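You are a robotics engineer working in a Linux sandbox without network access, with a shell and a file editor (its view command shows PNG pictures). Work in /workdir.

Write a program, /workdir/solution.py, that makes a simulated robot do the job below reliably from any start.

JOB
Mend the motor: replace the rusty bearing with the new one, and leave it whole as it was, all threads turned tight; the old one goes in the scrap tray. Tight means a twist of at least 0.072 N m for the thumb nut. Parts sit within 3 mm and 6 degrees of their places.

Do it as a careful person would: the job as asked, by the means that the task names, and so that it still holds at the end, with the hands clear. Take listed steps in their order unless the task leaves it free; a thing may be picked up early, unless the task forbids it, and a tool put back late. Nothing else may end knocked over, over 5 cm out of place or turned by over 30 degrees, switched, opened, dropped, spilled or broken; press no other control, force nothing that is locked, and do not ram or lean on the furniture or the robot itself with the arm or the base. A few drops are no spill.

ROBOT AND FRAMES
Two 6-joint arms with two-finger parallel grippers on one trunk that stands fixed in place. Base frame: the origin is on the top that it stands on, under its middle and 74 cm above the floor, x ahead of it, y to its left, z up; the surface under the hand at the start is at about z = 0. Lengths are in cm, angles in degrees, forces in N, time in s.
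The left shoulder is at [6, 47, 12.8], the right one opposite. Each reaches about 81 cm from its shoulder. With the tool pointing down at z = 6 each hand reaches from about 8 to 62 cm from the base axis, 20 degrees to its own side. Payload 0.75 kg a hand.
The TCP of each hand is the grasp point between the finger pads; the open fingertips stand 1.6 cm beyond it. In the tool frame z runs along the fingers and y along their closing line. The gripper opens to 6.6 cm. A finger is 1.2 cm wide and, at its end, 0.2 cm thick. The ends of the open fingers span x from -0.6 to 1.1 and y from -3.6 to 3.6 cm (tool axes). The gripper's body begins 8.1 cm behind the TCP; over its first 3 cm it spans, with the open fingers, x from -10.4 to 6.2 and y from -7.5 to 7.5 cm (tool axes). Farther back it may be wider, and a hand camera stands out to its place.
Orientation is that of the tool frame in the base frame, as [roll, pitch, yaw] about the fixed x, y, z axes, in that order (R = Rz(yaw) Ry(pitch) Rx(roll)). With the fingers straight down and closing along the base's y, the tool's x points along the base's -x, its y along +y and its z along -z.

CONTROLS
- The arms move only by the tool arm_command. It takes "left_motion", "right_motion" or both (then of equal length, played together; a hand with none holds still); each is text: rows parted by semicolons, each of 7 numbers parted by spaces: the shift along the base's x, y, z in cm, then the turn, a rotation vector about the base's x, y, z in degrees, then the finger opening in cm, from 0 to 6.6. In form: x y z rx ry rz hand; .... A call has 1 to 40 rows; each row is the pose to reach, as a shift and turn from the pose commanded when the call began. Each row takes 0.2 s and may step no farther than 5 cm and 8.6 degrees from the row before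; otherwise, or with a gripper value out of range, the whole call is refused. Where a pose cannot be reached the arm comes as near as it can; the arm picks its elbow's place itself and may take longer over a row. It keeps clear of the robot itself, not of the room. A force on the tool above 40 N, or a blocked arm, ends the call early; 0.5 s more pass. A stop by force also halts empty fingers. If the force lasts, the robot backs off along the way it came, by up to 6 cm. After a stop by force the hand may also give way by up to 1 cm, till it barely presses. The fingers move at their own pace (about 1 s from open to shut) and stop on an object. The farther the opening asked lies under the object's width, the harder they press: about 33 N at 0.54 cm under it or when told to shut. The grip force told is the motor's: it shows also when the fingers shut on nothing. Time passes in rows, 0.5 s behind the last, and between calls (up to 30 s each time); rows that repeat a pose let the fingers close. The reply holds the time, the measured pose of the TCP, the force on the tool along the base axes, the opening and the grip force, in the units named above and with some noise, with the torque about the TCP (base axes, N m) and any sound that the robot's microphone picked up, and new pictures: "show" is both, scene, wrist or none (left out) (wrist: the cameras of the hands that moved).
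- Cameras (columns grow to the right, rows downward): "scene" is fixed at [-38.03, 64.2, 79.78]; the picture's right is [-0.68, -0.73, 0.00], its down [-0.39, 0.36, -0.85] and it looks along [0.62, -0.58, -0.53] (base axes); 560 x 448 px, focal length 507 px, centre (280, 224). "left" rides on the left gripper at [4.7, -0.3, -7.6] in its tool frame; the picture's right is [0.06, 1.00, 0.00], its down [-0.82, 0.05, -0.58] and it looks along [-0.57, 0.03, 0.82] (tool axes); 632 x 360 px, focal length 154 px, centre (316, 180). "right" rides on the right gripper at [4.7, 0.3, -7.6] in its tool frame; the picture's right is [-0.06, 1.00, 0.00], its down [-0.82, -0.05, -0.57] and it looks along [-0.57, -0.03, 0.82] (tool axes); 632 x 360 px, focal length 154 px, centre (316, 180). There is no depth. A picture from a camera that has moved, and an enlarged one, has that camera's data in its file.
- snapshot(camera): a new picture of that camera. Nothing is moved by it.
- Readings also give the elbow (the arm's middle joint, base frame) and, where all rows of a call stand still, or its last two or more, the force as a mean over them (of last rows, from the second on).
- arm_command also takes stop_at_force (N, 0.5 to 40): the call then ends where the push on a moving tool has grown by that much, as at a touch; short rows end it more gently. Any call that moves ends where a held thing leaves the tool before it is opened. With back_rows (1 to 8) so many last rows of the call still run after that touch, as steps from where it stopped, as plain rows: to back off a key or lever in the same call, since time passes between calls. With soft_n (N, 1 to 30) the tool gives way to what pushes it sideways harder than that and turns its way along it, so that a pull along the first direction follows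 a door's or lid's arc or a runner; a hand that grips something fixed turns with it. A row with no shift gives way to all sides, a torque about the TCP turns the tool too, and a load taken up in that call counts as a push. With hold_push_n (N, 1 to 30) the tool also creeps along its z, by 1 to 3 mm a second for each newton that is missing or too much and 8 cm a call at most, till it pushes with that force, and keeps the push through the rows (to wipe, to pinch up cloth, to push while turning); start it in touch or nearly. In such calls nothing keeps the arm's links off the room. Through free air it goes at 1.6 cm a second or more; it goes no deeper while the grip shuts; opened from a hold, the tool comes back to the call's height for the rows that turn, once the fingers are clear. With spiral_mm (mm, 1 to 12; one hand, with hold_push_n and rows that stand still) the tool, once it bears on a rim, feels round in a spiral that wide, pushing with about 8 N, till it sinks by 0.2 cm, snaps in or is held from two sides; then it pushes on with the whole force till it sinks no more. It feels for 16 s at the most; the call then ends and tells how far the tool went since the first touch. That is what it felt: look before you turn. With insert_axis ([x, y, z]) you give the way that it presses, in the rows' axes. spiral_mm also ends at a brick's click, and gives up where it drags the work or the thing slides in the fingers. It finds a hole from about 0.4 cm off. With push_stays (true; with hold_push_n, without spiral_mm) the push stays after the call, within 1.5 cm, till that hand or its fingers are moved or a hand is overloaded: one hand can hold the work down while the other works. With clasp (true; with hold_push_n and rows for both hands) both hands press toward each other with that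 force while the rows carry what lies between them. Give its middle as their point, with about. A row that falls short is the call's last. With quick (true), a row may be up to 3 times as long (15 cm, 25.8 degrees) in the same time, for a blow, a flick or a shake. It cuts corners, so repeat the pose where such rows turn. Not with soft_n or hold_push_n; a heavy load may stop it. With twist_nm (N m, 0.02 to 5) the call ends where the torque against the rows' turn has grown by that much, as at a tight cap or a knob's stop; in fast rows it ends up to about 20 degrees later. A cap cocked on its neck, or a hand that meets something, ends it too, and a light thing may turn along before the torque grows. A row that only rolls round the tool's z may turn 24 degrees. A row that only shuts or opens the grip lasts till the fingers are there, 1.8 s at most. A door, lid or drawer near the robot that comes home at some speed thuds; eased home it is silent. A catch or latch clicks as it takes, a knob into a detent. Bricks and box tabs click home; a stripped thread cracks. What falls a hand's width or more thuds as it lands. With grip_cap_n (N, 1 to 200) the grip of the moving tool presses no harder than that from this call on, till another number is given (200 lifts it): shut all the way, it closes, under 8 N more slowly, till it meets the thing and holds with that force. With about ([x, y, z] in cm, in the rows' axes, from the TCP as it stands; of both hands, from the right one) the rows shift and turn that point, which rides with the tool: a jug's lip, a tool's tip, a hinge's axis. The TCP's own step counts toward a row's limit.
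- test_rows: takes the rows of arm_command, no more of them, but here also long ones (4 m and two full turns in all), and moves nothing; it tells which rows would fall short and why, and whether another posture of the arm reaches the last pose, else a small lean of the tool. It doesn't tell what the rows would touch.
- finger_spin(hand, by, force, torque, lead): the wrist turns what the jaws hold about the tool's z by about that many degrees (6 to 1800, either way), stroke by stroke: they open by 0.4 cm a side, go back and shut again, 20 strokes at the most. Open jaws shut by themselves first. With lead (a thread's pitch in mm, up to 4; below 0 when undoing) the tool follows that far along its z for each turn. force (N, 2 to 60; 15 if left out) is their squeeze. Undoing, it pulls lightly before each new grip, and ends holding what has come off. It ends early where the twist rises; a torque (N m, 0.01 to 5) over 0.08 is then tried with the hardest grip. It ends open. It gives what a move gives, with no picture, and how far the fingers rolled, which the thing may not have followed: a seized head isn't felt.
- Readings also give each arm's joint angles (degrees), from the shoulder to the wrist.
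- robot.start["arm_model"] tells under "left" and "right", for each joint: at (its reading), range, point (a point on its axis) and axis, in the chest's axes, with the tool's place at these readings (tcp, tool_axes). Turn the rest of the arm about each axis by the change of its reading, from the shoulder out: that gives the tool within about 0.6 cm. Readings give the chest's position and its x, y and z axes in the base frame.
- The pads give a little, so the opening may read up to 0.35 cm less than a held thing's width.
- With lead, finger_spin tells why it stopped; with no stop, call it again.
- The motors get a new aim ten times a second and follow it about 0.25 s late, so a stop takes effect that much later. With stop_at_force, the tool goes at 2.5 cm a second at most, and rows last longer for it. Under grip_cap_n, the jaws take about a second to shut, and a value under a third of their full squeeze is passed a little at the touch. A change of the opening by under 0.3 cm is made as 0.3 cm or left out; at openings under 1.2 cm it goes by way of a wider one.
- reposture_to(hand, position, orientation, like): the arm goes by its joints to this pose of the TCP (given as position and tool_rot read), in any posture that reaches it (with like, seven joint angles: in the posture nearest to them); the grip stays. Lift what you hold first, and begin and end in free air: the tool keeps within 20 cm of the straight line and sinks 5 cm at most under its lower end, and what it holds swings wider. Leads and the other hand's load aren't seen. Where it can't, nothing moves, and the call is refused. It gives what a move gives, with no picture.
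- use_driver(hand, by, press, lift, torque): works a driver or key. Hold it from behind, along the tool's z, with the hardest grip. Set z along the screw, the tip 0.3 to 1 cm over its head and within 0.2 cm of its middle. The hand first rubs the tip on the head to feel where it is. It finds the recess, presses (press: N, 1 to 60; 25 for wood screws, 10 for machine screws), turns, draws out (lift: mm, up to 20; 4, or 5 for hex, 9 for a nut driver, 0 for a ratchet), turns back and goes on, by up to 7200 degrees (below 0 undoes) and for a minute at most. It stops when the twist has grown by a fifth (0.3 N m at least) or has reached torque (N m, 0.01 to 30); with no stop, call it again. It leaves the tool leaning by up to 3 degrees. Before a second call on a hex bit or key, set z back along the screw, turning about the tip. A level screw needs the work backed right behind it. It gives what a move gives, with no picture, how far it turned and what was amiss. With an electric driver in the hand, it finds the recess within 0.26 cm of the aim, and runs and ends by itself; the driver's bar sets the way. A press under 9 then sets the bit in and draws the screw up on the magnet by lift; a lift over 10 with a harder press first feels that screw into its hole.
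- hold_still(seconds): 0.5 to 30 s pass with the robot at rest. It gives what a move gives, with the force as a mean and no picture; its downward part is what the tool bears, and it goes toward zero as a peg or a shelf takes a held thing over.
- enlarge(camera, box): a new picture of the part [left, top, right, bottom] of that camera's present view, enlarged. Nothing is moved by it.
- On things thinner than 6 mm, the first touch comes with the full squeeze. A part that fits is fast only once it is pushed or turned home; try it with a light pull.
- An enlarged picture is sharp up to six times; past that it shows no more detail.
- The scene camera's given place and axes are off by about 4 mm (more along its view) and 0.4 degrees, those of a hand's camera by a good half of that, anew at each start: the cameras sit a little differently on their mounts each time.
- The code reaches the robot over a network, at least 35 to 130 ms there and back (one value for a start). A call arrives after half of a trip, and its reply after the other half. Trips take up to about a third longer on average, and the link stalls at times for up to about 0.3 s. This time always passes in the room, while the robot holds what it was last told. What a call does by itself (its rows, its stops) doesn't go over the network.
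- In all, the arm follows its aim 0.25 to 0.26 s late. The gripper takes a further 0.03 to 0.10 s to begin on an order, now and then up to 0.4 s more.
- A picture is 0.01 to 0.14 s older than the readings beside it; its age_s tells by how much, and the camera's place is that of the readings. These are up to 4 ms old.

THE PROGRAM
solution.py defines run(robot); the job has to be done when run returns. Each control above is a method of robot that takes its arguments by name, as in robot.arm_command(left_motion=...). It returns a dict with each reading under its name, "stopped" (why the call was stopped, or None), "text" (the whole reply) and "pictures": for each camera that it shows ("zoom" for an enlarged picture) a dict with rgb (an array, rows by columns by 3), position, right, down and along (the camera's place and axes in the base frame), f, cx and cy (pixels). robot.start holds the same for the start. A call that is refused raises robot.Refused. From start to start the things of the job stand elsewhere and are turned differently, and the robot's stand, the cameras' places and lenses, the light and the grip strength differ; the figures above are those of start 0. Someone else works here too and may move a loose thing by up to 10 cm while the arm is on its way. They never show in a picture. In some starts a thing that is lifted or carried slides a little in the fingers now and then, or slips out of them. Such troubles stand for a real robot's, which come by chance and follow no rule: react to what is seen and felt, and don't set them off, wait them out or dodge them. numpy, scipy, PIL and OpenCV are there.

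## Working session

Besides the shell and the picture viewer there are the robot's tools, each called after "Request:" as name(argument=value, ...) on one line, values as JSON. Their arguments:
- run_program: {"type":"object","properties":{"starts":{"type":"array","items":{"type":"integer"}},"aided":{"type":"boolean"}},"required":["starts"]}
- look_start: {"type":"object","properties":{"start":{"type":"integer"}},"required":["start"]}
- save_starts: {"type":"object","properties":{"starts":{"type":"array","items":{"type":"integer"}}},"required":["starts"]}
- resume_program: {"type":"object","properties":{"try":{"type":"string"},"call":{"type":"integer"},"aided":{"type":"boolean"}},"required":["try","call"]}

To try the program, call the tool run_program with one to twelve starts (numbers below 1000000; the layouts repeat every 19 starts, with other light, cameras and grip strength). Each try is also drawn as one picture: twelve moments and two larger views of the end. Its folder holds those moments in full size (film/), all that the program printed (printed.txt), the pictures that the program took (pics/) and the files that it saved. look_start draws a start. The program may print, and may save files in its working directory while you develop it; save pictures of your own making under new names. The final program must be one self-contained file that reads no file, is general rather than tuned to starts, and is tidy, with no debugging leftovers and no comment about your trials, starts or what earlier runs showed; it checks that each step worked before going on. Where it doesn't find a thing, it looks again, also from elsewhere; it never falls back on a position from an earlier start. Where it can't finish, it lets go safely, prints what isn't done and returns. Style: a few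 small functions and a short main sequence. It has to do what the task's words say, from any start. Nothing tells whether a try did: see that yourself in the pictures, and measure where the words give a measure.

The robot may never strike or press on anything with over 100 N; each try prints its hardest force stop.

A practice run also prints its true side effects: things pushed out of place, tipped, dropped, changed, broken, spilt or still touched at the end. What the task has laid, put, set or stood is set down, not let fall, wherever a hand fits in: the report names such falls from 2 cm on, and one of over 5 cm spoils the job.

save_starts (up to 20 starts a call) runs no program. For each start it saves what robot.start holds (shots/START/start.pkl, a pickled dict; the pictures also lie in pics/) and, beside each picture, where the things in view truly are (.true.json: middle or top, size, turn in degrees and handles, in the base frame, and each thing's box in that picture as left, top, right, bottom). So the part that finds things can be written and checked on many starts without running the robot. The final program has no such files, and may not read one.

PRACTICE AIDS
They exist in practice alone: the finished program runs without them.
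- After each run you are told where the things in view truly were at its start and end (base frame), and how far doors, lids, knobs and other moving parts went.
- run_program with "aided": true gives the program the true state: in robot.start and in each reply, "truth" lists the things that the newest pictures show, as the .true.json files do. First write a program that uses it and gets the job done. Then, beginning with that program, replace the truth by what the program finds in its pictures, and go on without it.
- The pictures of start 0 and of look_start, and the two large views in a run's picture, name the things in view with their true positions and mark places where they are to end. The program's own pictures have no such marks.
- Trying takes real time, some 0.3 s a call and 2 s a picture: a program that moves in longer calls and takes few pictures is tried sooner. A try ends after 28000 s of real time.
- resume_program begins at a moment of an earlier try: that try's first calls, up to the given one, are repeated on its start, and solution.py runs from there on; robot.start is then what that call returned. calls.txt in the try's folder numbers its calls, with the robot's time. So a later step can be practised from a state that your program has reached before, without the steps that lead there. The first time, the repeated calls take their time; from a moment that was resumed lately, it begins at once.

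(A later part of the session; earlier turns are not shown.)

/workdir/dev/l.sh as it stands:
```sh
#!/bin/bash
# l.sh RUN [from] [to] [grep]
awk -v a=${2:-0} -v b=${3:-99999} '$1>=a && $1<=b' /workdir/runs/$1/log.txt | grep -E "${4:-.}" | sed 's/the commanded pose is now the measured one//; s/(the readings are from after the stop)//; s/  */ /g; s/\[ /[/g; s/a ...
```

Request:
run_program(starts=[21,22,23,25,26,27,28,29,31,33,35,36], aided=true)

```text
start 21: the program ran to its end; ended at 1420 s after 1067 calls; force stops 0; side effects: none; picture: runs/047_start21/film.png
truly, at the start (base frame, cm): new bearing middle [4.1, -19.2, 0.8], turned 98.0 degrees; fan wheel middle [25.0, 4.0, 14.8], turned -90.0 degrees; thumb nut middle [22.3, 8.7, 12.5], turned -90.0 degrees; thumb nut middle [22.3, -0.7, 12.5], turned -90.0 degrees; fan cowl middle [25.0, 4.0, 14.3], turned -90.0 degrees; scrap tray top [31.2, -19.5, 0.4], turned 88.0 degrees; scrap tray middle [31.2, -19.5, 1.4], turned 88.0 degrees; leaflet middle [50.7, 0.4, 13.3], turned -96.0 degrees
truly, at the end (base frame, cm): end shield middle [25.7, 4.0, 12.1], turned -90.0 degrees; fan wheel middle [25.0, 4.0, 14.8], turned -89.0 degrees; thumb nut middle [22.3, 8.7, 12.5], turned -123.0 degrees; fan collar middle [25.0, 4.0, 16.5], turned -50.0 degrees; fan cowl middle [25.0, 4.0, 14.3], turned -94.0 degrees; rusty bearing middle [31.4, -19.2, 1.2], turned -90.0 degrees; scrap tray top [31.2, -19.5, 0.4], turned 88.0 degrees; scrap tray middle [31.2, -19.5, 1.4], turned 88.0 degrees
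finished take the hands away 1067 1420.3
['950 the collar is not between the fingers']

start 22: the program ran to its end; ended at 1351 s after 1085 calls; force stops 0; side effects: none; picture: runs/047_start22/film.png
truly, at the start (base frame, cm): new bearing middle [24.8, -10.1, 0.8], turned -172.0 degrees; fan wheel middle [30.0, 4.0, 14.8], turned -90.0 degrees; thumb nut middle [27.3, -0.7, 12.5], turned -90.0 degrees; fan cowl middle [30.0, 4.0, 14.3], turned -90.0 degrees; scrap tray top [36.6, -18.0, 0.4], turned 171.0 degrees; scrap tray middle [36.6, -18.0, 1.4], turned 171.0 degrees; leaflet middle [56.2, 11.5, 13.3], turned -92.0 degrees
truly, at the end (base frame, cm): fan wheel middle [30.0, 4.0, 14.8], turned -90.0 degrees; thumb nut middle [27.3, 8.7, 12.5], turned -106.0 degrees; thumb nut middle [27.3, -0.7, 12.5], turned -131.0 degrees; fan cowl middle [30.0, 4.0, 14.3], turned -91.0 degrees; rusty bearing middle [36.7, -18.1, 1.2], turned -90.0 degrees; scrap tray top [36.6, -18.0, 0.4], turned 171.0 degrees; scrap tray middle [36.6, -18.0, 1.4], turned 171.0 degrees; leaflet middle [56.2, 11.5, 13.3], turned -92.0 degrees
finished take the hands away 1085 1350.7
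[]

start 23: the program ran to its end; ended at 1375 s after 1069 calls; force stops 0; side effects: none; picture: runs/047_start23/film.png
truly, at the start (base frame, cm): new bearing middle [10.6, -2.0, 0.8], turned -22.0 degrees; fan wheel middle [30.0, -1.0, 14.8], turned -90.0 degrees; fan cowl middle [30.0, -1.0, 14.3], turned -90.0 degrees; scrap tray top [29.6, -19.4, 0.4], turned -111.0 degrees; scrap tray middle [29.6, -19.4, 1.4], turned -111.0 degrees; leaflet middle [56.8, -8.4, 13.3], turned -86.0 degrees
truly, at the end (base frame, cm): fan wheel middle [30.0, -1.0, 14.8], turned -88.0 degrees; thumb nut middle [35.4, -1.0, 12.5], turned -108.0 degrees; thumb nut middle [27.3, -5.7, 12.5], turned -123.0 degrees; fan cowl middle [30.0, -1.0, 14.3], turned -91.0 degrees; rusty bearing middle [29.8, -19.3, 1.2], turned -90.0 degrees; scrap tray top [29.6, -19.4, 0.4], turned -111.0 degrees; scrap tray middle [29.6, -19.4, 1.4], turned -111.0 degrees; leaflet middle [56.8, -8.4, 13.3], turned -86.0 degrees
finished take the hands away 1069 1375.4
[]

start 25: the program ran to its end; ended at 1432 s after 1067 calls; force stops 1, the hardest at 40 N; side effects: none; picture: runs/047_start25/film.png
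truly, at the start (base frame, cm): new bearing middle [44.2, -11.0, 0.8], turned -172.0 degrees; fan wheel middle [35.0, -1.0, 14.8], turned -90.0 degrees; fan cowl middle [35.0, -1.0, 14.3], turned -90.0 degrees; scrap tray top [33.0, -25.4, 0.4], turned 60.0 degrees; scrap tray middle [33.0, -25.4, 1.4], turned 60.0 degrees
truly, at the end (base frame, cm): new bearing middle [35.0, -1.0, 12.2], turned 158.0 degrees; fan wheel middle [35.0, -1.0, 14.8], turned -90.0 degrees; thumb nut middle [40.4, -1.0, 12.5], turned -48.0 degrees; thumb nut middle [32.3, -5.7, 12.5], turned -107.0 degrees; fan cowl middle [35.0, -1.0, 14.3], turned -91.0 degrees; rusty bearing middle [33.4, -25.3, 1.2], turned -90.0 degrees; scrap tray top [33.0, -25.4, 0.4], turned 60.0 degrees; scrap tray middle [33.0, -25.4, 1.4], turned 60.0 degrees
finished take the hands away 1067 1431.7
[]

start 26: the program ran to its end; ended at 1340 s after 1059 calls; force stops 1, the hardest at 40 N; side effects: none; picture: runs/047_start26/film.png
truly, at the start (base frame, cm): new bearing middle [22.4, 17.5, 0.8], turned -71.0 degrees; fan wheel middle [20.0, 4.0, 14.8], turned -90.0 degrees; fan cowl middle [20.0, 4.0, 14.3], turned -90.0 degrees; scrap tray top [25.9, -15.0, 0.4], turned 114.0 degrees; leaflet middle [46.6, 7.2, 13.3], turned -90.0 degrees
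truly, at the end (base frame, cm): new bearing middle [20.0, 4.0, 12.2], turned -66.0 degrees; fan wheel middle [20.0, 4.0, 14.8], turned -90.0 degrees; thumb nut middle [25.4, 4.0, 12.5], turned -125.0 degrees; thumb nut middle [17.3, 8.7, 12.5], turned -117.0 degrees; fan cowl middle [20.0, 4.0, 14.3], turned -89.0 degrees; rusty bearing middle [26.3, -15.1, 1.2], turned -92.0 degrees; scrap tray top [25.9, -15.0, 0.4], turned 114.0 degrees; scrap tray middle [25.9, -15.0, 1.4], turned 114.0 degrees; leaflet middle [46.6, 7.2, 13.3], turned -90.0 degrees
finished take the hands away 1059 1340.4
[]

start 27: the program ran to its end; ended at 1025 s after 775 calls; force stops 0; side effects: none; picture: runs/047_start27/film.png
truly, at the start (base frame, cm): new bearing middle [26.4, -14.2, 0.8], turned 32.0 degrees; fan wheel middle [30.0, 4.0, 14.8], turned -90.0 degrees; thumb nut middle [27.3, -0.7, 12.5], turned -90.0 degrees; fan cowl middle [30.0, 4.0, 14.3], turned -90.0 degrees; scrap tray top [33.1, -34.3, 0.4], turned -74.0 degrees; scrap tray middle [33.1, -34.3, 1.4], turned -74.0 degrees; leaflet middle [54.9, -1.4, 13.3], turned -92.0 degrees
truly, at the end (base frame, cm): new bearing middle [26.4, -14.2, 0.8], turned 32.0 degrees; end shield middle [30.7, 3.9, 12.1], turned -90.0 degrees; fan wheel middle [5.9, 18.6, 1.1], turned -120.0 degrees; thumb nut middle [10.7, 10.4, 0.9], turned 154.0 degrees; thumb nut middle [44.7, 29.1, 0.9], turned -64.0 degrees; thumb nut middle [30.4, -7.6, 0.9], turned -177.0 degrees; fan collar middle [15.3, 14.0, 0.6], turned -103.0 degrees; fan cowl middle [29.7, 27.7, 5.1], turned -68.0 degrees; scrap tray top [33.1, -34.3, 0.4], turned -74.0 degrees; scrap tray middle [33.1, -34.3, 1.4], turned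 -74.0 degrees
GAVE UP in undo the third thumb nut the third thumb nut was not found
['237 the fingers slipped off the first thumb nut', '548 the third thumb nut was not found', '608 the third thumb nut was not found', '667 stopped in row 7 (right hand): the arm was blocked', '719 the third thumb nut was not found', '771 the third thumb nut was not found']

start 28: the program ran to its end; ended at 1428 s after 1065 calls; force stops 1, the hardest at 40 N; side effects: none; picture: runs/047_start28/film.png
truly, at the start (base frame, cm): new bearing middle [38.1, -12.7, 0.8], turned 127.0 degrees; fan wheel middle [30.0, 4.0, 14.8], turned -90.0 degrees; fan cowl middle [30.0, 4.0, 14.3], turned -90.0 degrees; scrap tray top [35.7, -26.6, 0.4], turned -107.0 degrees; scrap tray middle [35.7, -26.6, 1.4], turned -107.0 degrees; leaflet middle [50.9, 13.8, 13.3], turned -87.0 degrees
truly, at the end (base frame, cm): new bearing middle [30.0, 4.0, 12.2], turned 131.0 degrees; fan wheel middle [30.0, 4.0, 14.8], turned -90.0 degrees; thumb nut middle [27.3, 8.7, 12.5], turned -116.0 degrees; thumb nut middle [27.3, -0.7, 12.5], turned -133.0 degrees; fan cowl middle [30.0, 4.0, 14.3], turned -91.0 degrees; rusty bearing middle [35.9, -26.4, 1.2], turned -83.0 degrees; scrap tray top [35.7, -26.6, 0.4], turned -107.0 degrees; scrap tray middle [35.7, -26.6, 1.4], turned -107.0 degrees; leaflet middle [50.9, 13.8, 13.3], turned -87.0 degrees
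finished take the hands away 1065 1427.6
[]

start 29: the program ran to its end; ended at 1405 s after 1066 calls; force stops 1, the hardest at 40 N; side effects: none; picture: runs/047_start29/film.png
truly, at the start (base frame, cm): new bearing middle [26.0, -15.6, 0.8], turned 176.0 degrees; fan wheel middle [30.0, -1.0, 14.8], turned -90.0 degrees; fan cowl middle [30.0, -1.0, 14.3], turned -90.0 degrees; scrap tray top [15.6, -12.7, 0.4], turned -96.0 degrees; scrap tray middle [15.6, -12.7, 1.4], turned -96.0 degrees; leaflet middle [54.4, 4.2, 13.3], turned -84.0 degrees
truly, at the end (base frame, cm): fan wheel middle [30.0, -1.0, 14.8], turned -84.0 degrees; thumb nut middle [35.4, -1.0, 12.5], turned -110.0 degrees; thumb nut middle [27.3, -5.7, 12.5], turned -105.0 degrees; fan cowl middle [30.0, -1.0, 14.3], turned -94.0 degrees; rusty bearing middle [15.7, -12.8, 1.2], turned -87.0 degrees; scrap tray top [15.6, -12.7, 0.4], turned -96.0 degrees
finished take the hands away 1066 1404.6
[]

start 31: the program ran to its end; ended at 1513 s after 1164 calls; force stops 1, the hardest at 40 N; side effects: none; picture: runs/047_start31/film.png
truly, at the start (base frame, cm): new bearing middle [39.6, -17.8, 0.8], turned 56.0 degrees; fan wheel middle [35.0, -1.0, 14.8], turned -90.0 degrees; fan cowl middle [35.0, -1.0, 14.3], turned -90.0 degrees; scrap tray top [15.9, -10.9, 0.4], turned 104.0 degrees; scrap tray middle [15.9, -10.9, 1.4], turned 104.0 degrees; leaflet middle [58.5, 3.2, 13.3], turned -88.0 degrees
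truly, at the end (base frame, cm): fan wheel middle [35.0, -1.0, 14.8], turned -87.0 degrees; thumb nut middle [40.4, -1.0, 12.5], turned -35.0 degrees; thumb nut middle [32.3, -5.7, 12.5], turned -125.0 degrees; fan cowl middle [35.0, -1.0, 14.3], turned -91.0 degrees; rusty bearing middle [15.9, -11.0, 1.2], turned -90.0 degrees; scrap tray top [15.9, -10.9, 0.4], turned 104.0 degrees
finished take the hands away 1164 1512.5
['761 the first thumb nut is not tight']

start 33: the program ran to its end; ended at 1320 s after 1022 calls; force stops 0; side effects: none; picture: runs/047_start33/film.png
truly, at the start (base frame, cm): new bearing middle [31.7, -12.0, 0.8], turned 36.0 degrees; fan wheel middle [30.0, 4.0, 14.8], turned -90.0 degrees; thumb nut middle [27.3, -0.7, 12.5], turned -90.0 degrees; fan cowl middle [30.0, 4.0, 14.3], turned -90.0 degrees; scrap tray top [21.3, -20.6, 0.4], turned -82.0 degrees; scrap tray middle [21.3, -20.6, 1.4], turned -82.0 degrees; leaflet middle [53.8, 7.3, 13.3], turned -89.0 degrees
truly, at the end (base frame, cm): fan wheel middle [30.0, 4.0, 14.8], turned -90.0 degrees; thumb nut middle [27.3, 8.7, 12.5], turned -127.0 degrees; thumb nut middle [27.3, -0.7, 12.5], turned -128.0 degrees; fan cowl middle [30.0, 4.0, 14.3], turned -90.0 degrees; rusty bearing middle [21.6, -20.1, 1.2], turned -90.0 degrees; scrap tray top [21.4, -20.6, 0.4], turned -82.0 degrees; scrap tray middle [21.4, -20.6, 1.4], turned -82.0 degrees
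finished take the hands away 1022 1320.5
[]

start 35: the program ran to its end; ended at 1286 s after 1005 calls; force stops 1, the hardest at 45 N; side effects: none; picture: runs/047_start35/film.png
truly, at the start (base frame, cm): new bearing middle [36.1, -9.1, 0.8], turned -20.0 degrees; fan wheel middle [30.0, 4.0, 14.8], turned -90.0 degrees; thumb nut middle [27.3, -0.7, 12.5], turned -90.0 degrees; fan cowl middle [30.0, 4.0, 14.3], turned -90.0 degrees; scrap tray top [15.0, -9.9, 0.4], turned 16.0 degrees; scrap tray middle [15.0, -9.9, 1.4], turned 16.0 degrees; leaflet middle [52.2, 6.7, 13.3], turned -92.0 degrees
truly, at the end (base frame, cm): fan wheel middle [30.0, 4.0, 14.8], turned -90.0 degrees; thumb nut middle [35.4, 4.0, 12.5], turned -135.0 degrees; thumb nut middle [27.3, 8.7, 12.5], turned -127.0 degrees; fan cowl middle [30.0, 4.0, 14.3], turned -93.0 degrees; rusty bearing middle [15.7, -9.8, 1.2], turned -86.0 degrees; scrap tray top [15.1, -9.9, 0.4], turned 16.0 degrees; leaflet middle [52.2, 6.7, 13.3], turned -92.0 degrees
finished take the hands away 1005 1286.2
[]

start 36: the program ran to its end; ended at 1473 s after 1141 calls; force stops 2, the hardest at 47 N; side effects: none; picture: runs/047_start36/film.png
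truly, at the start (base frame, cm): new bearing middle [27.0, -14.9, 0.8], turned 36.0 degrees; fan wheel middle [25.0, 4.0, 14.8], turned -90.0 degrees; thumb nut middle [22.3, 8.7, 12.5], turned -90.0 degrees; fan cowl middle [25.0, 4.0, 14.3], turned -90.0 degrees; scrap tray top [35.1, -33.5, 0.4], turned -60.0 degrees; leaflet middle [44.6, 9.0, 13.3], turned -89.0 degrees; scrap tray middle [35.1, -33.5, 1.4], turned -60.0 degrees
truly, at the end (base frame, cm): fan wheel middle [25.0, 4.0, 14.8], turned -90.0 degrees; thumb nut middle [30.4, 4.0, 12.5], turned -128.0 degrees; thumb nut middle [22.3, 8.7, 12.5], turned -112.0 degrees; fan cowl middle [25.0, 4.0, 14.3], turned -90.0 degrees; rusty bearing middle [35.4, -33.6, 1.2], turned -114.0 degrees; scrap tray top [35.2, -33.5, 0.4], turned -60.0 degrees; scrap tray middle [35.2, -33.5, 1.4], turned -60.0 degrees; leaflet middle [44.6, 9.0, 13.3], turned -89.0 degrees
finished take the hands away 1141 1473.4
['105 stopped in row 5 (left hand): the held thing left ', '517 stopped in row 4 (right hand): the held thing left', '681 stopped in row 5 (left hand): the held thing left ', '815 the first thumb nut is not tight']
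```

```bash
cd /workdir; dev/l.sh 047_start27 | awk '/===== 7/{f=1} f' | head -48 | cut -c1-165; echo; dev/l.sh 047_start27 165 240 | cut -c1-140
```

```text
 379 497.3 ===== 7 undo the third
 386 507.5 look third r 2 [26.93 -0.53 11.71] tilt [-0.5 -0.9] yaw -0.0 0.86/1.00 rel [0.5 -0.01 5.85] w2.99 true [27.3, -0.7] foot 11.6 tilt 0 yaw -90.0
 388 508.9 look third r 0.5 [27.02 -0.45 11.57] tilt [-0.7 0.4] yaw 0.0 0.74/1.00 rel [-0.04 -0.05 2.05] w2.99 true [27.3, -0.7] foot 11.6 tilt 0 yaw -90.0
 395 518.8 roll -160 -159 [27. -0.41 13.98] F [3. 5.8 15. ] w1.55 Tz -0.01
 399 522.1 go err [0. -0.23 -0.37] 1.1
 405 532.2 roll -160 -159 [26.99 -0.43 14.02] F [5.6 13.7 4.1] w1.51 Tz 0.03
 418 548.6 roll -160 -159 [27.01 -0.42 14.15] F [4.9 12.3 4.2] w1.51 Tz -0.04
 429 563.0 roll -160 -159 [26.96 -0.45 14.07] F [7. 16.3 3.3] w1.55 Tz -0.03
 443 579.8 roll -160 -159 [26.98 -0.48 14.11] F [7. 17.1 2.7] w1.51 Tz -0.01
 454 594.3 roll -160 -159 [27.01 -0.43 14.35] F [8.1 21.1 3.6] w1.51 Tz -0.02
 469 611.8 roll -160 -159 [26.97 -0.48 14.11] F [7.3 17.4 3.6] w1.55 Tz -0.03
 479 625.5 roll -160 -159 [26.98 -0.43 14.59] F [4.6 10.7 2.4] w1.51 Tz -0.03
 488 638.5 roll -160 -159 [26.96 -0.27 14.91] F [6.3 14.8 7.9] w1.51 Tz -0.02
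 494 644.1 MISS third r 2 [27.02 -0.45 11.57] tilt [-0.7 0.4] yaw 0.0 0.00/0.00 rel [0.08 -0.09 5.63] w3.02 
 501 652.9 look third r 2.5 [30. -7.43 -0.64] tilt [-0.4 -0.2] yaw 0.0 0.84/1.00 rel [-0.01 -0.27 28.37] w6.59 true [30.4, -7.6] foot 0.0 tilt 180 yaw -177.0
 503 656.0 MISS third r 2 [30.03 -7.3 -0.55] tilt [-0.4 -0.6] yaw 0.0 0.58/1.00 rel [2.66 -0.53 5.49] w2.99 true [30.4, -7.6] foot 0.0 tilt 180 yaw -177.0
 507 661.6 MISS third r 2.5 [25.97 -14.12 0. ] tilt [0. 0.] yaw 0.0 0.00/0.00 rel [-0.06 0.06 27.83] w6.59 true [30.4, -7.6] foot 0.0 tilt 180 yaw -177.0
 531 690.9 survey
 535 696.4 look third r 2.5 [30.01 -7.42 -0.71] tilt [-0. 0.1] yaw 0.0 0.76/1.00 rel [-0.46 0.43 28.47] w6.59 true [30.4, -7.6] foot 0.0 tilt 180 yaw -177.0
 537 699.7 MISS third r 2 [30.07 -7.22 -0.56] tilt [-0.8 -1.4] yaw -0.0 0.58/1.00 rel [2.24 0.04 5.66] w2.99 true [30.4, -7.6] foot 0.0 tilt 180 yaw -177.0
 543 709.9 MISS third r 2.5 [-21.32 -8.13 0. ] tilt [0. 0.] yaw 0.0 0.00/0.00 rel [0.37 -0.11 27.92] w6.59 true [10.7, 10.4] foot 0.0 tilt 0 yaw 154.0
 548 718.5 MISS third r 2.5 [53.22 -42.71 0. ] tilt [0. 0.] yaw 0.0 0.00/0.00 rel [0.11 -0.14 27.9 ] w6.59 true [30.4, -7.6] foot 0.0 tilt 180 yaw -177.0
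 548 718.5 TROUBLE the third was not found
 555 728.1 MISS third r 2 [27.02 -0.45 11.57] tilt [-0.7 0.4] yaw 0.0 0.00/0.00 rel [0.34 -0.03 5.94] w2.99 true [30.4, -7.6] foot 0.0 tilt 180 yaw -177.0
 562 736.0 look third r 2.5 [30.01 -7.41 -0.7 ] tilt [-0.2 0.1] yaw 0.0 0.82/1.00 rel [0.02 -0.29 28.44] w6.59 true [30.4, -7.6] foot 0.0 tilt 180 yaw -177.0
 564 738.8 MISS third r 2 [30.05 -7.29 -0.44] tilt [-0.9 -1.5] yaw -0.0 0.55/1.00 rel [1.87 0.07 5.29] w2.99 true [30.4, -7.6] foot 0.0 tilt 180 yaw -177.0
 568 743.8 MISS third r 2.5 [25.96 -14.23 0. ] tilt [0. 0.] yaw 0.0 0.00/0.00 rel [0.15 0.01 27.84] w6.59 true [30.4, -7.6] foot 0.0 tilt 180 yaw -177.0
 591 771.8 survey
 595 777.2 look third r 2.5 [30.02 -7.43 -0.69] tilt [-0.1 0. ] yaw 0.0 0.78/1.00 rel [-0.27 0.56 28.42] w6.59 true [30.4, -7.6] foot 0.0 tilt 180 yaw -177.0
 597 780.0 MISS third r 2 [30.06 -7.18 -0.56] tilt [-0.8 -1.4] yaw -0.0 0.58/1.00 rel [2.63 0.21 5.39] w2.99 true [30.4, -7.6] foot 0.0 tilt 180 yaw -177.0
 603 789.5 MISS third r 2.5 [-22.96 -8.86 0. ] tilt [0. 0.] yaw 0.0 0.00/0.00 rel [0.41 -0.32 28.02] w6.59 true [10.7, 10.4] foot 0.0 tilt 0 yaw 154.0
 608 797.8 MISS* third r 2.5 [38.17 -40.22 0.79] tilt [14.1 55.5] yaw 76.1 0.47/1.00 rel [2.46 0.94 26.7 ] w6.59 true [30.4, -7.6] foot 0.0 tilt 180 yaw -177.0
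 608 797.8 TROUBLE the third was not found
 615 807.5 MISS third r 2 [27.02 -0.45 11.57] tilt [-0.7 0.4] yaw 0.0 0.00/0.00 rel [0.53 -0.15 5.93] w2.99 true [30.4, -7.6] foot 0.0 tilt 180 yaw -177.0
 622 817.1 look third r 2.5 [29.99 -7.42 -0.65] tilt [-0.3 0. ] yaw 0.0 0.75/1.00 rel [0.04 -0.22 28.42] w6.59 true [30.4, -7.6] foot 0.0 tilt 180 yaw -177.0
 624 820.2 MISS third r 2 [30.03 -7.28 -0.51] tilt [-0.4 -1.7] yaw 0.0 0.58/1.00 rel [2.28 0.03 5.52] w2.99 true [30.4, -7.6] foot 0.0 tilt 180 yaw -177.0
 628 825.9 MISS third r 2.5 [25.96 -14.29 0. ] tilt [0. 0.] yaw 0.0 0.00/0.00 rel [-0.16 -0.02 27.45] w6.59 true [30.4, -7.6] foot 0.0 tilt 180 yaw -177.0
 651 854.5 survey
 655 860.4 look third r 2.5 [29.99 -7.4 -0.77] tilt [0.2 0.2] yaw -0.0 0.79/1.00 rel [-0.01 0.45 28.52] w6.59 true [30.4, -7.6] foot 0.0 tilt 180 yaw -177.0
 657 863.6 MISS third r 2 [30.06 -7.28 -0.47] tilt [-1. -1.5] yaw -0.0 0.60/1.00 rel [2.38 0.22 5.46] w2.99 true [30.4, -7.6] foot 0.0 tilt 180 yaw -177.0
 663 873.9 MISS third r 2.5 [-24.71 -8.13 0. ] tilt [0. 0.] yaw 0.0 0.00/0.00 rel [-0.02 -0.18 28.3 ] w6.59 true [10.7, 10.4] foot 0.0 tilt 0 yaw 154.0
 665 878.4 STOP  row 7 (right hand): the arm was blocked (upper arm on something outside); 
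 667 880.2 TROUBLE stopped in row 7 (right hand): the arm was blocked (upper arm on something outside); 
 676 889.8 MISS third r 2.5 [14.97 12.96 0. ] tilt [0. 0.] yaw 0.0 0.00/0.00 rel [-0. -0.34 32.64] w6.59 true [10.7, 10.4] foot 0.0 tilt 0 yaw 154.0
 679 892.7 MISS third r 2.5 [23.02 4.24 0. ] tilt [0. 0.] yaw 0.0 0.00/0.00 rel [-0.01 0.23 29.42] w6.59 true [10.7, 10.4] foot 0.0 tilt 0 yaw 154.0
 702 922.2 survey
 706 927.7 look third r 2.5 [29.99 -7.43 -0.68] tilt [-0.1 0. ] yaw 0.0 0.80/1.00 rel [-0.3 0.27 28.42] w6.59 true [30.4, -7.6] foot 0.0 tilt 180 yaw -177.0
 708 930.9 MISS third r 2 [30.04 -7.2 -0.63] tilt [0. -1.2] yaw 0.0 0.55/1.00 rel [1.75 -0.03 5.75] w2.99 true [30.4, -7.6] foot 0.0 tilt 180 yaw -177.0

 165 198.1 look fan wheel l 0.6 [5.61 18.63 0.12] tilt [-0.1 0.4] yaw -30.3 0.87/1.00 rel [0.32 0.01 2.34] w3.49 true [5.9, 18.6] foot 0.0 t
 166 199.3 ===== 4 find thes
 171 205.3 ===== 5 undo the first
 174 207.6 look first l 2 [34.99 4.1 11.7 ] tilt [-0.5 1. ] yaw 0.0 0.84/1.00 rel [0.18 -0.35 5.75] w2.99 true [35.4, 4.0] foot 11.6 tilt 0 
 176 209.1 look first l 0.5 [35.09 4.05 11.67] tilt [-1.3 1.5] yaw 0.0 0.83/1.00 rel [-0.12 -0.1 2.82] w2.99 true [35.4, 4.0] foot 11.6 tilt
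 181 217.1 roll -160 -159 [35.03 3.99 14.01] F [2.2 -1.1 5.9] w1.51 Tz 0.01
 186 226.9 roll -160 -159 [35.05 3.98 14.2 ] F [-4.2 5.6 -0.4] w1.55 Tz -0.01
 191 236.6 roll -160 -159 [35.01 4.03 14.3 ] F [1.5 -3.1 5.2] w1.51 Tz -0.02
 197 246.8 roll -160 -159 [35.01 4.08 14.06] F [-0.6 2.3 1.2] w1.51 Tz -0.01
 205 258.9 roll -160 -159 [35.03 4.02 14.02] F [1.2 -3.1 4.5] w1.51 Tz -0.01
 210 268.6 roll -160 -159 [34.99 4.08 14.05] F [-5.7 7.2 -0.8] w1.51 Tz 0.02
 216 279.2 roll -160 -159 [35.02 3.92 14.19] F [-0.7 1.6 0.5] w1.51 Tz -0.01
 225 292.1 roll -160 -159 [35.1 3.98 14.45] F [-5.2 6.7 -2.3] w1.51 Tz -0.05
 235 304.4 STOP  row 5 (left hand): the held thing left the tool; 
 237 306.3 roll -160 51 [36.58 5.14 14.13] F [-0.8 1.4 4.4] w0.00 Tz -0.03
 237 306.3 TROUBLE the fingers slipped off the first
```

```bash
cd /workdir && dev/l.sh 047_start31 | awk '/===== 13/{f=1} /===== 14/{f=0} f' | cut -c1-165 | tail -n +6; echo;  dev/l.sh 047_start36 | awk '/===== 13/{f=1} /===== 14/{f=0} f' | cut -c1-165
```

```text
 677 925.6 push_down [39.74 -0.38 14.54] F [-2.3 -2.4 7.4] w1.55
 678 925.6 look first r 0.4 [39.98 -0.11 12.11] tilt [-0. -0.2] yaw 0.0 0.74/0.89 rel [0.12 -0.02 2.49] w1.55 true [40.4, -1.0] foot 12.1 tilt 0 yaw -32.0
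 681 929.4 look first r 0.6 [39.98 -0.15 12.16] tilt [-1.7 -1. ] yaw -0.0 0.72/0.83 rel [0.18 -0.03 2.4 ] w3.02 true [40.4, -1.0] foot 12.1 tilt 0 yaw -32.0
 685 937.3 roll 160 159 [39.78 -0.27 13.97] F [-8.9 -12. 0.3] w1.51 Tz 0.06
 693 949.5 roll 160 159 [39.74 -0.28 14.28] F [-7.6 -10.2 -4.2] w1.51 Tz 0.02
 700 961.5 roll 160 159 [39.78 -0.23 13.93] F [2.7 3.7 8.3] w1.51 Tz 0.01
 711 976.3 roll 160 159 [39.79 -0.26 13.91] F [-6.5 -8. 0.2] w1.51 Tz 0.03
 724 993.2 roll 160 159 [39.77 -0.25 14.01] F [-3. -3.2 -0.2] w1.51 Tz 0.01
 735 1008.3 roll 160 159 [39.75 -0.28 14.25] F [-5.1 -6. -6.4] w1.51 Tz 0.03
 741 1019.1 STOP  row 10 (right hand): the torque grew by the amount asked; 
 743 1021.0 roll 160 22 [39.51 -0.55 14.17] F [0.3 -1. 5.5] w1.53 Tz 0.0
 753 1031.9 STOP  row 2 (right hand): the torque grew by the amount asked; 
 755 1033.7 roll 160 -154 [39.81 -0.33 13.63] F [-3.1 -2.2 3.5] w1.51 Tz -0.03
 760 1038.7 look first r 0.5 [39.95 -0.21 11.84] tilt [-1.5 -1.3] yaw -0.0 0.69/0.92 rel [0.2 0.03 2.26] w3.02 true [40.4, -1.0] foot 11.6 tilt 0 yaw -47.0
 761 1039.7 TROUBLE the first is not tight
 766 1043.3 look first r 2 [39.93 -0.17 11.67] tilt [-1.2 -1.4] yaw -0.1 0.75/1.00 rel [1.78 -0.06 6.23] w3.02 true [40.4, -1.0] foot 11.6 tilt 0 yaw -47.0
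 768 1049.0 look first r 0.5 [39.95 -0.21 11.61] tilt [-2. -1.1] yaw -0.0 0.74/0.99 rel [0.29 -0.04 2.79] w3.02 true [40.4, -1.0] foot 11.6 tilt 0 yaw -47.0
 773 1054.6 STOP  row 2 (right hand): the torque grew by the amount asked; 
 775 1056.4 roll 160 -154 [40.2 -0.13 14.22] F [-1.5 -1.6 4.3] w1.44 Tz -0.07
 780 1061.5 look first r 0.5 [39.87 -0.26 11.64] tilt [-1.3 -1.1] yaw -0.0 0.79/0.96 rel [0.39 0.07 2.22] w3.02 true [40.4, -1.0] foot 11.6 tilt 0 yaw -35.0

 736 973.7 ===== 13 do up the first
 740 979.7 look first l 2 [13.18 21.45 -0.16] tilt [-0.6 1.5] yaw -14.3 0.86/1.00 rel [-0.11 0.16 5.65] w3.04 true [13.3, 21.4] foot 0.0 tilt 0 yaw -114.0
 742 981.0 look first l 0.5 [13.21 21.42 -0.05] tilt [-0.9 2. ] yaw -14.3 0.77/1.00 rel [-0.09 -0.13 2.7 ] w3.04 true [13.3, 21.4] foot 0.0 tilt 0 yaw -114.0
 746 984.0 look first l 0.4 [13.06 21.71 1.41] tilt [-0.7 1.1] yaw -14.2 0.88/1.00 rel [-0.04 0.02 2.31] w1.54 true [13.1, 21.7] foot 1.5 tilt 1 yaw -114.0
 750 989.5 look first l 0.4 [30.51 3.77 14.3 ] tilt [0.6 -0.1] yaw 0.0 0.77/1.00 rel [-0.07 0. 2.43] w1.54 true [30.7, 3.7] foot 14.3 tilt 0 yaw -102.0
 754 995.4 push_down [30.12 4.26 14.56] F [-0.5 1.5 5.7] w1.54
 755 995.4 look first l 0.4 [30.25 4.06 12.18] tilt [-0.7 1.9] yaw -0.1 0.76/1.00 rel [-0.07 -0.01 2.38] w1.54 true [30.4, 4.0] foot 12.1 tilt 0 yaw -102.0
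 758 997.6 look first l 0.6 [30.27 4.02 12.1 ] tilt [0.5 0.4] yaw -0.1 0.74/1.00 rel [-0.1 -0.01 2.47] w3.01 true [30.4, 4.0] foot 12.1 tilt 0 yaw -102.0
 762 1005.1 roll 160 159 [30.25 4.08 13.9 ] F [0.6 -0.7 0.1] w1.50 Tz 0.01
 767 1014.7 roll 160 159 [30.22 4.1 13.86] F [3.3 -4.6 4.6] w1.54 Tz 0.0
 773 1024.9 roll 160 159 [30.21 4.13 14.12] F [-4.2 8.1 -2.3] w1.54 Tz 0.0
 778 1034.5 roll 160 159 [30.21 4.13 14.11] F [-4.9 7.3 -0.9] w1.54 Tz 0.02
 783 1044.1 roll 160 159 [30.18 4.15 14.08] F [2.2 -2.8 -0.3] w1.54 Tz 0.02
 788 1053.9 roll 160 159 [30.22 4.1 14.05] F [1.2 -2.9 -0.7] w1.50 Tz 0.02
 794 1064.4 STOP  row 14 (left hand): the torque grew by the amount asked; 
 796 1066.4 roll 160 137 [30.34 4.07 13.95] F [-0.6 0.7 4. ] w1.50 Tz -0.01
 807 1078.2 STOP  row 2 (left hand): the torque grew by the amount asked; 
 809 1080.1 roll 160 -157 [30.17 4.1 13.95] F [-1.4 1.5 4.4] w1.50 Tz -0.03
 814 1084.7 look first l 0.5 [30.21 4.04 11.83] tilt [-0.9 1.5] yaw -0.1 0.76/1.00 rel [0.01 0.02 2.76] w3.01 true [30.4, 4.0] foot 11.6 tilt 0 yaw -129.0
 815 1085.7 TROUBLE the first is not tight
 820 1089.4 look first l 2 [30.19 4.15 11.92] tilt [-1.1 2. ] yaw -0.1 0.80/1.00 rel [0.39 0.05 5.82] w3.01 true [30.4, 4.0] foot 11.6 tilt 0 yaw -129.0
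 822 1090.8 look first l 0.5 [30.27 4.04 11.7 ] tilt [-1.2 1.9] yaw -0.1 0.81/1.00 rel [-0.06 -0.01 2.46] w3.01 true [30.4, 4.0] foot 11.6 tilt 0 yaw -129.0
 825 1095.0 STOP  row 2 (left hand): the torque grew by the amount asked; 
 827 1096.8 roll 160 -156 [30.18 4.15 14.16] F [-1.3 1.4 4.9] w1.54 Tz 0.02
 832 1101.6 look first l 0.5 [30.29 4.07 11.73] tilt [-1.4 1.7] yaw -0.1 0.76/1.00 rel [0. -0.05 2.58] w3.01 true [30.4, 4.0] foot 11.6 tilt 0 yaw -128.0
```

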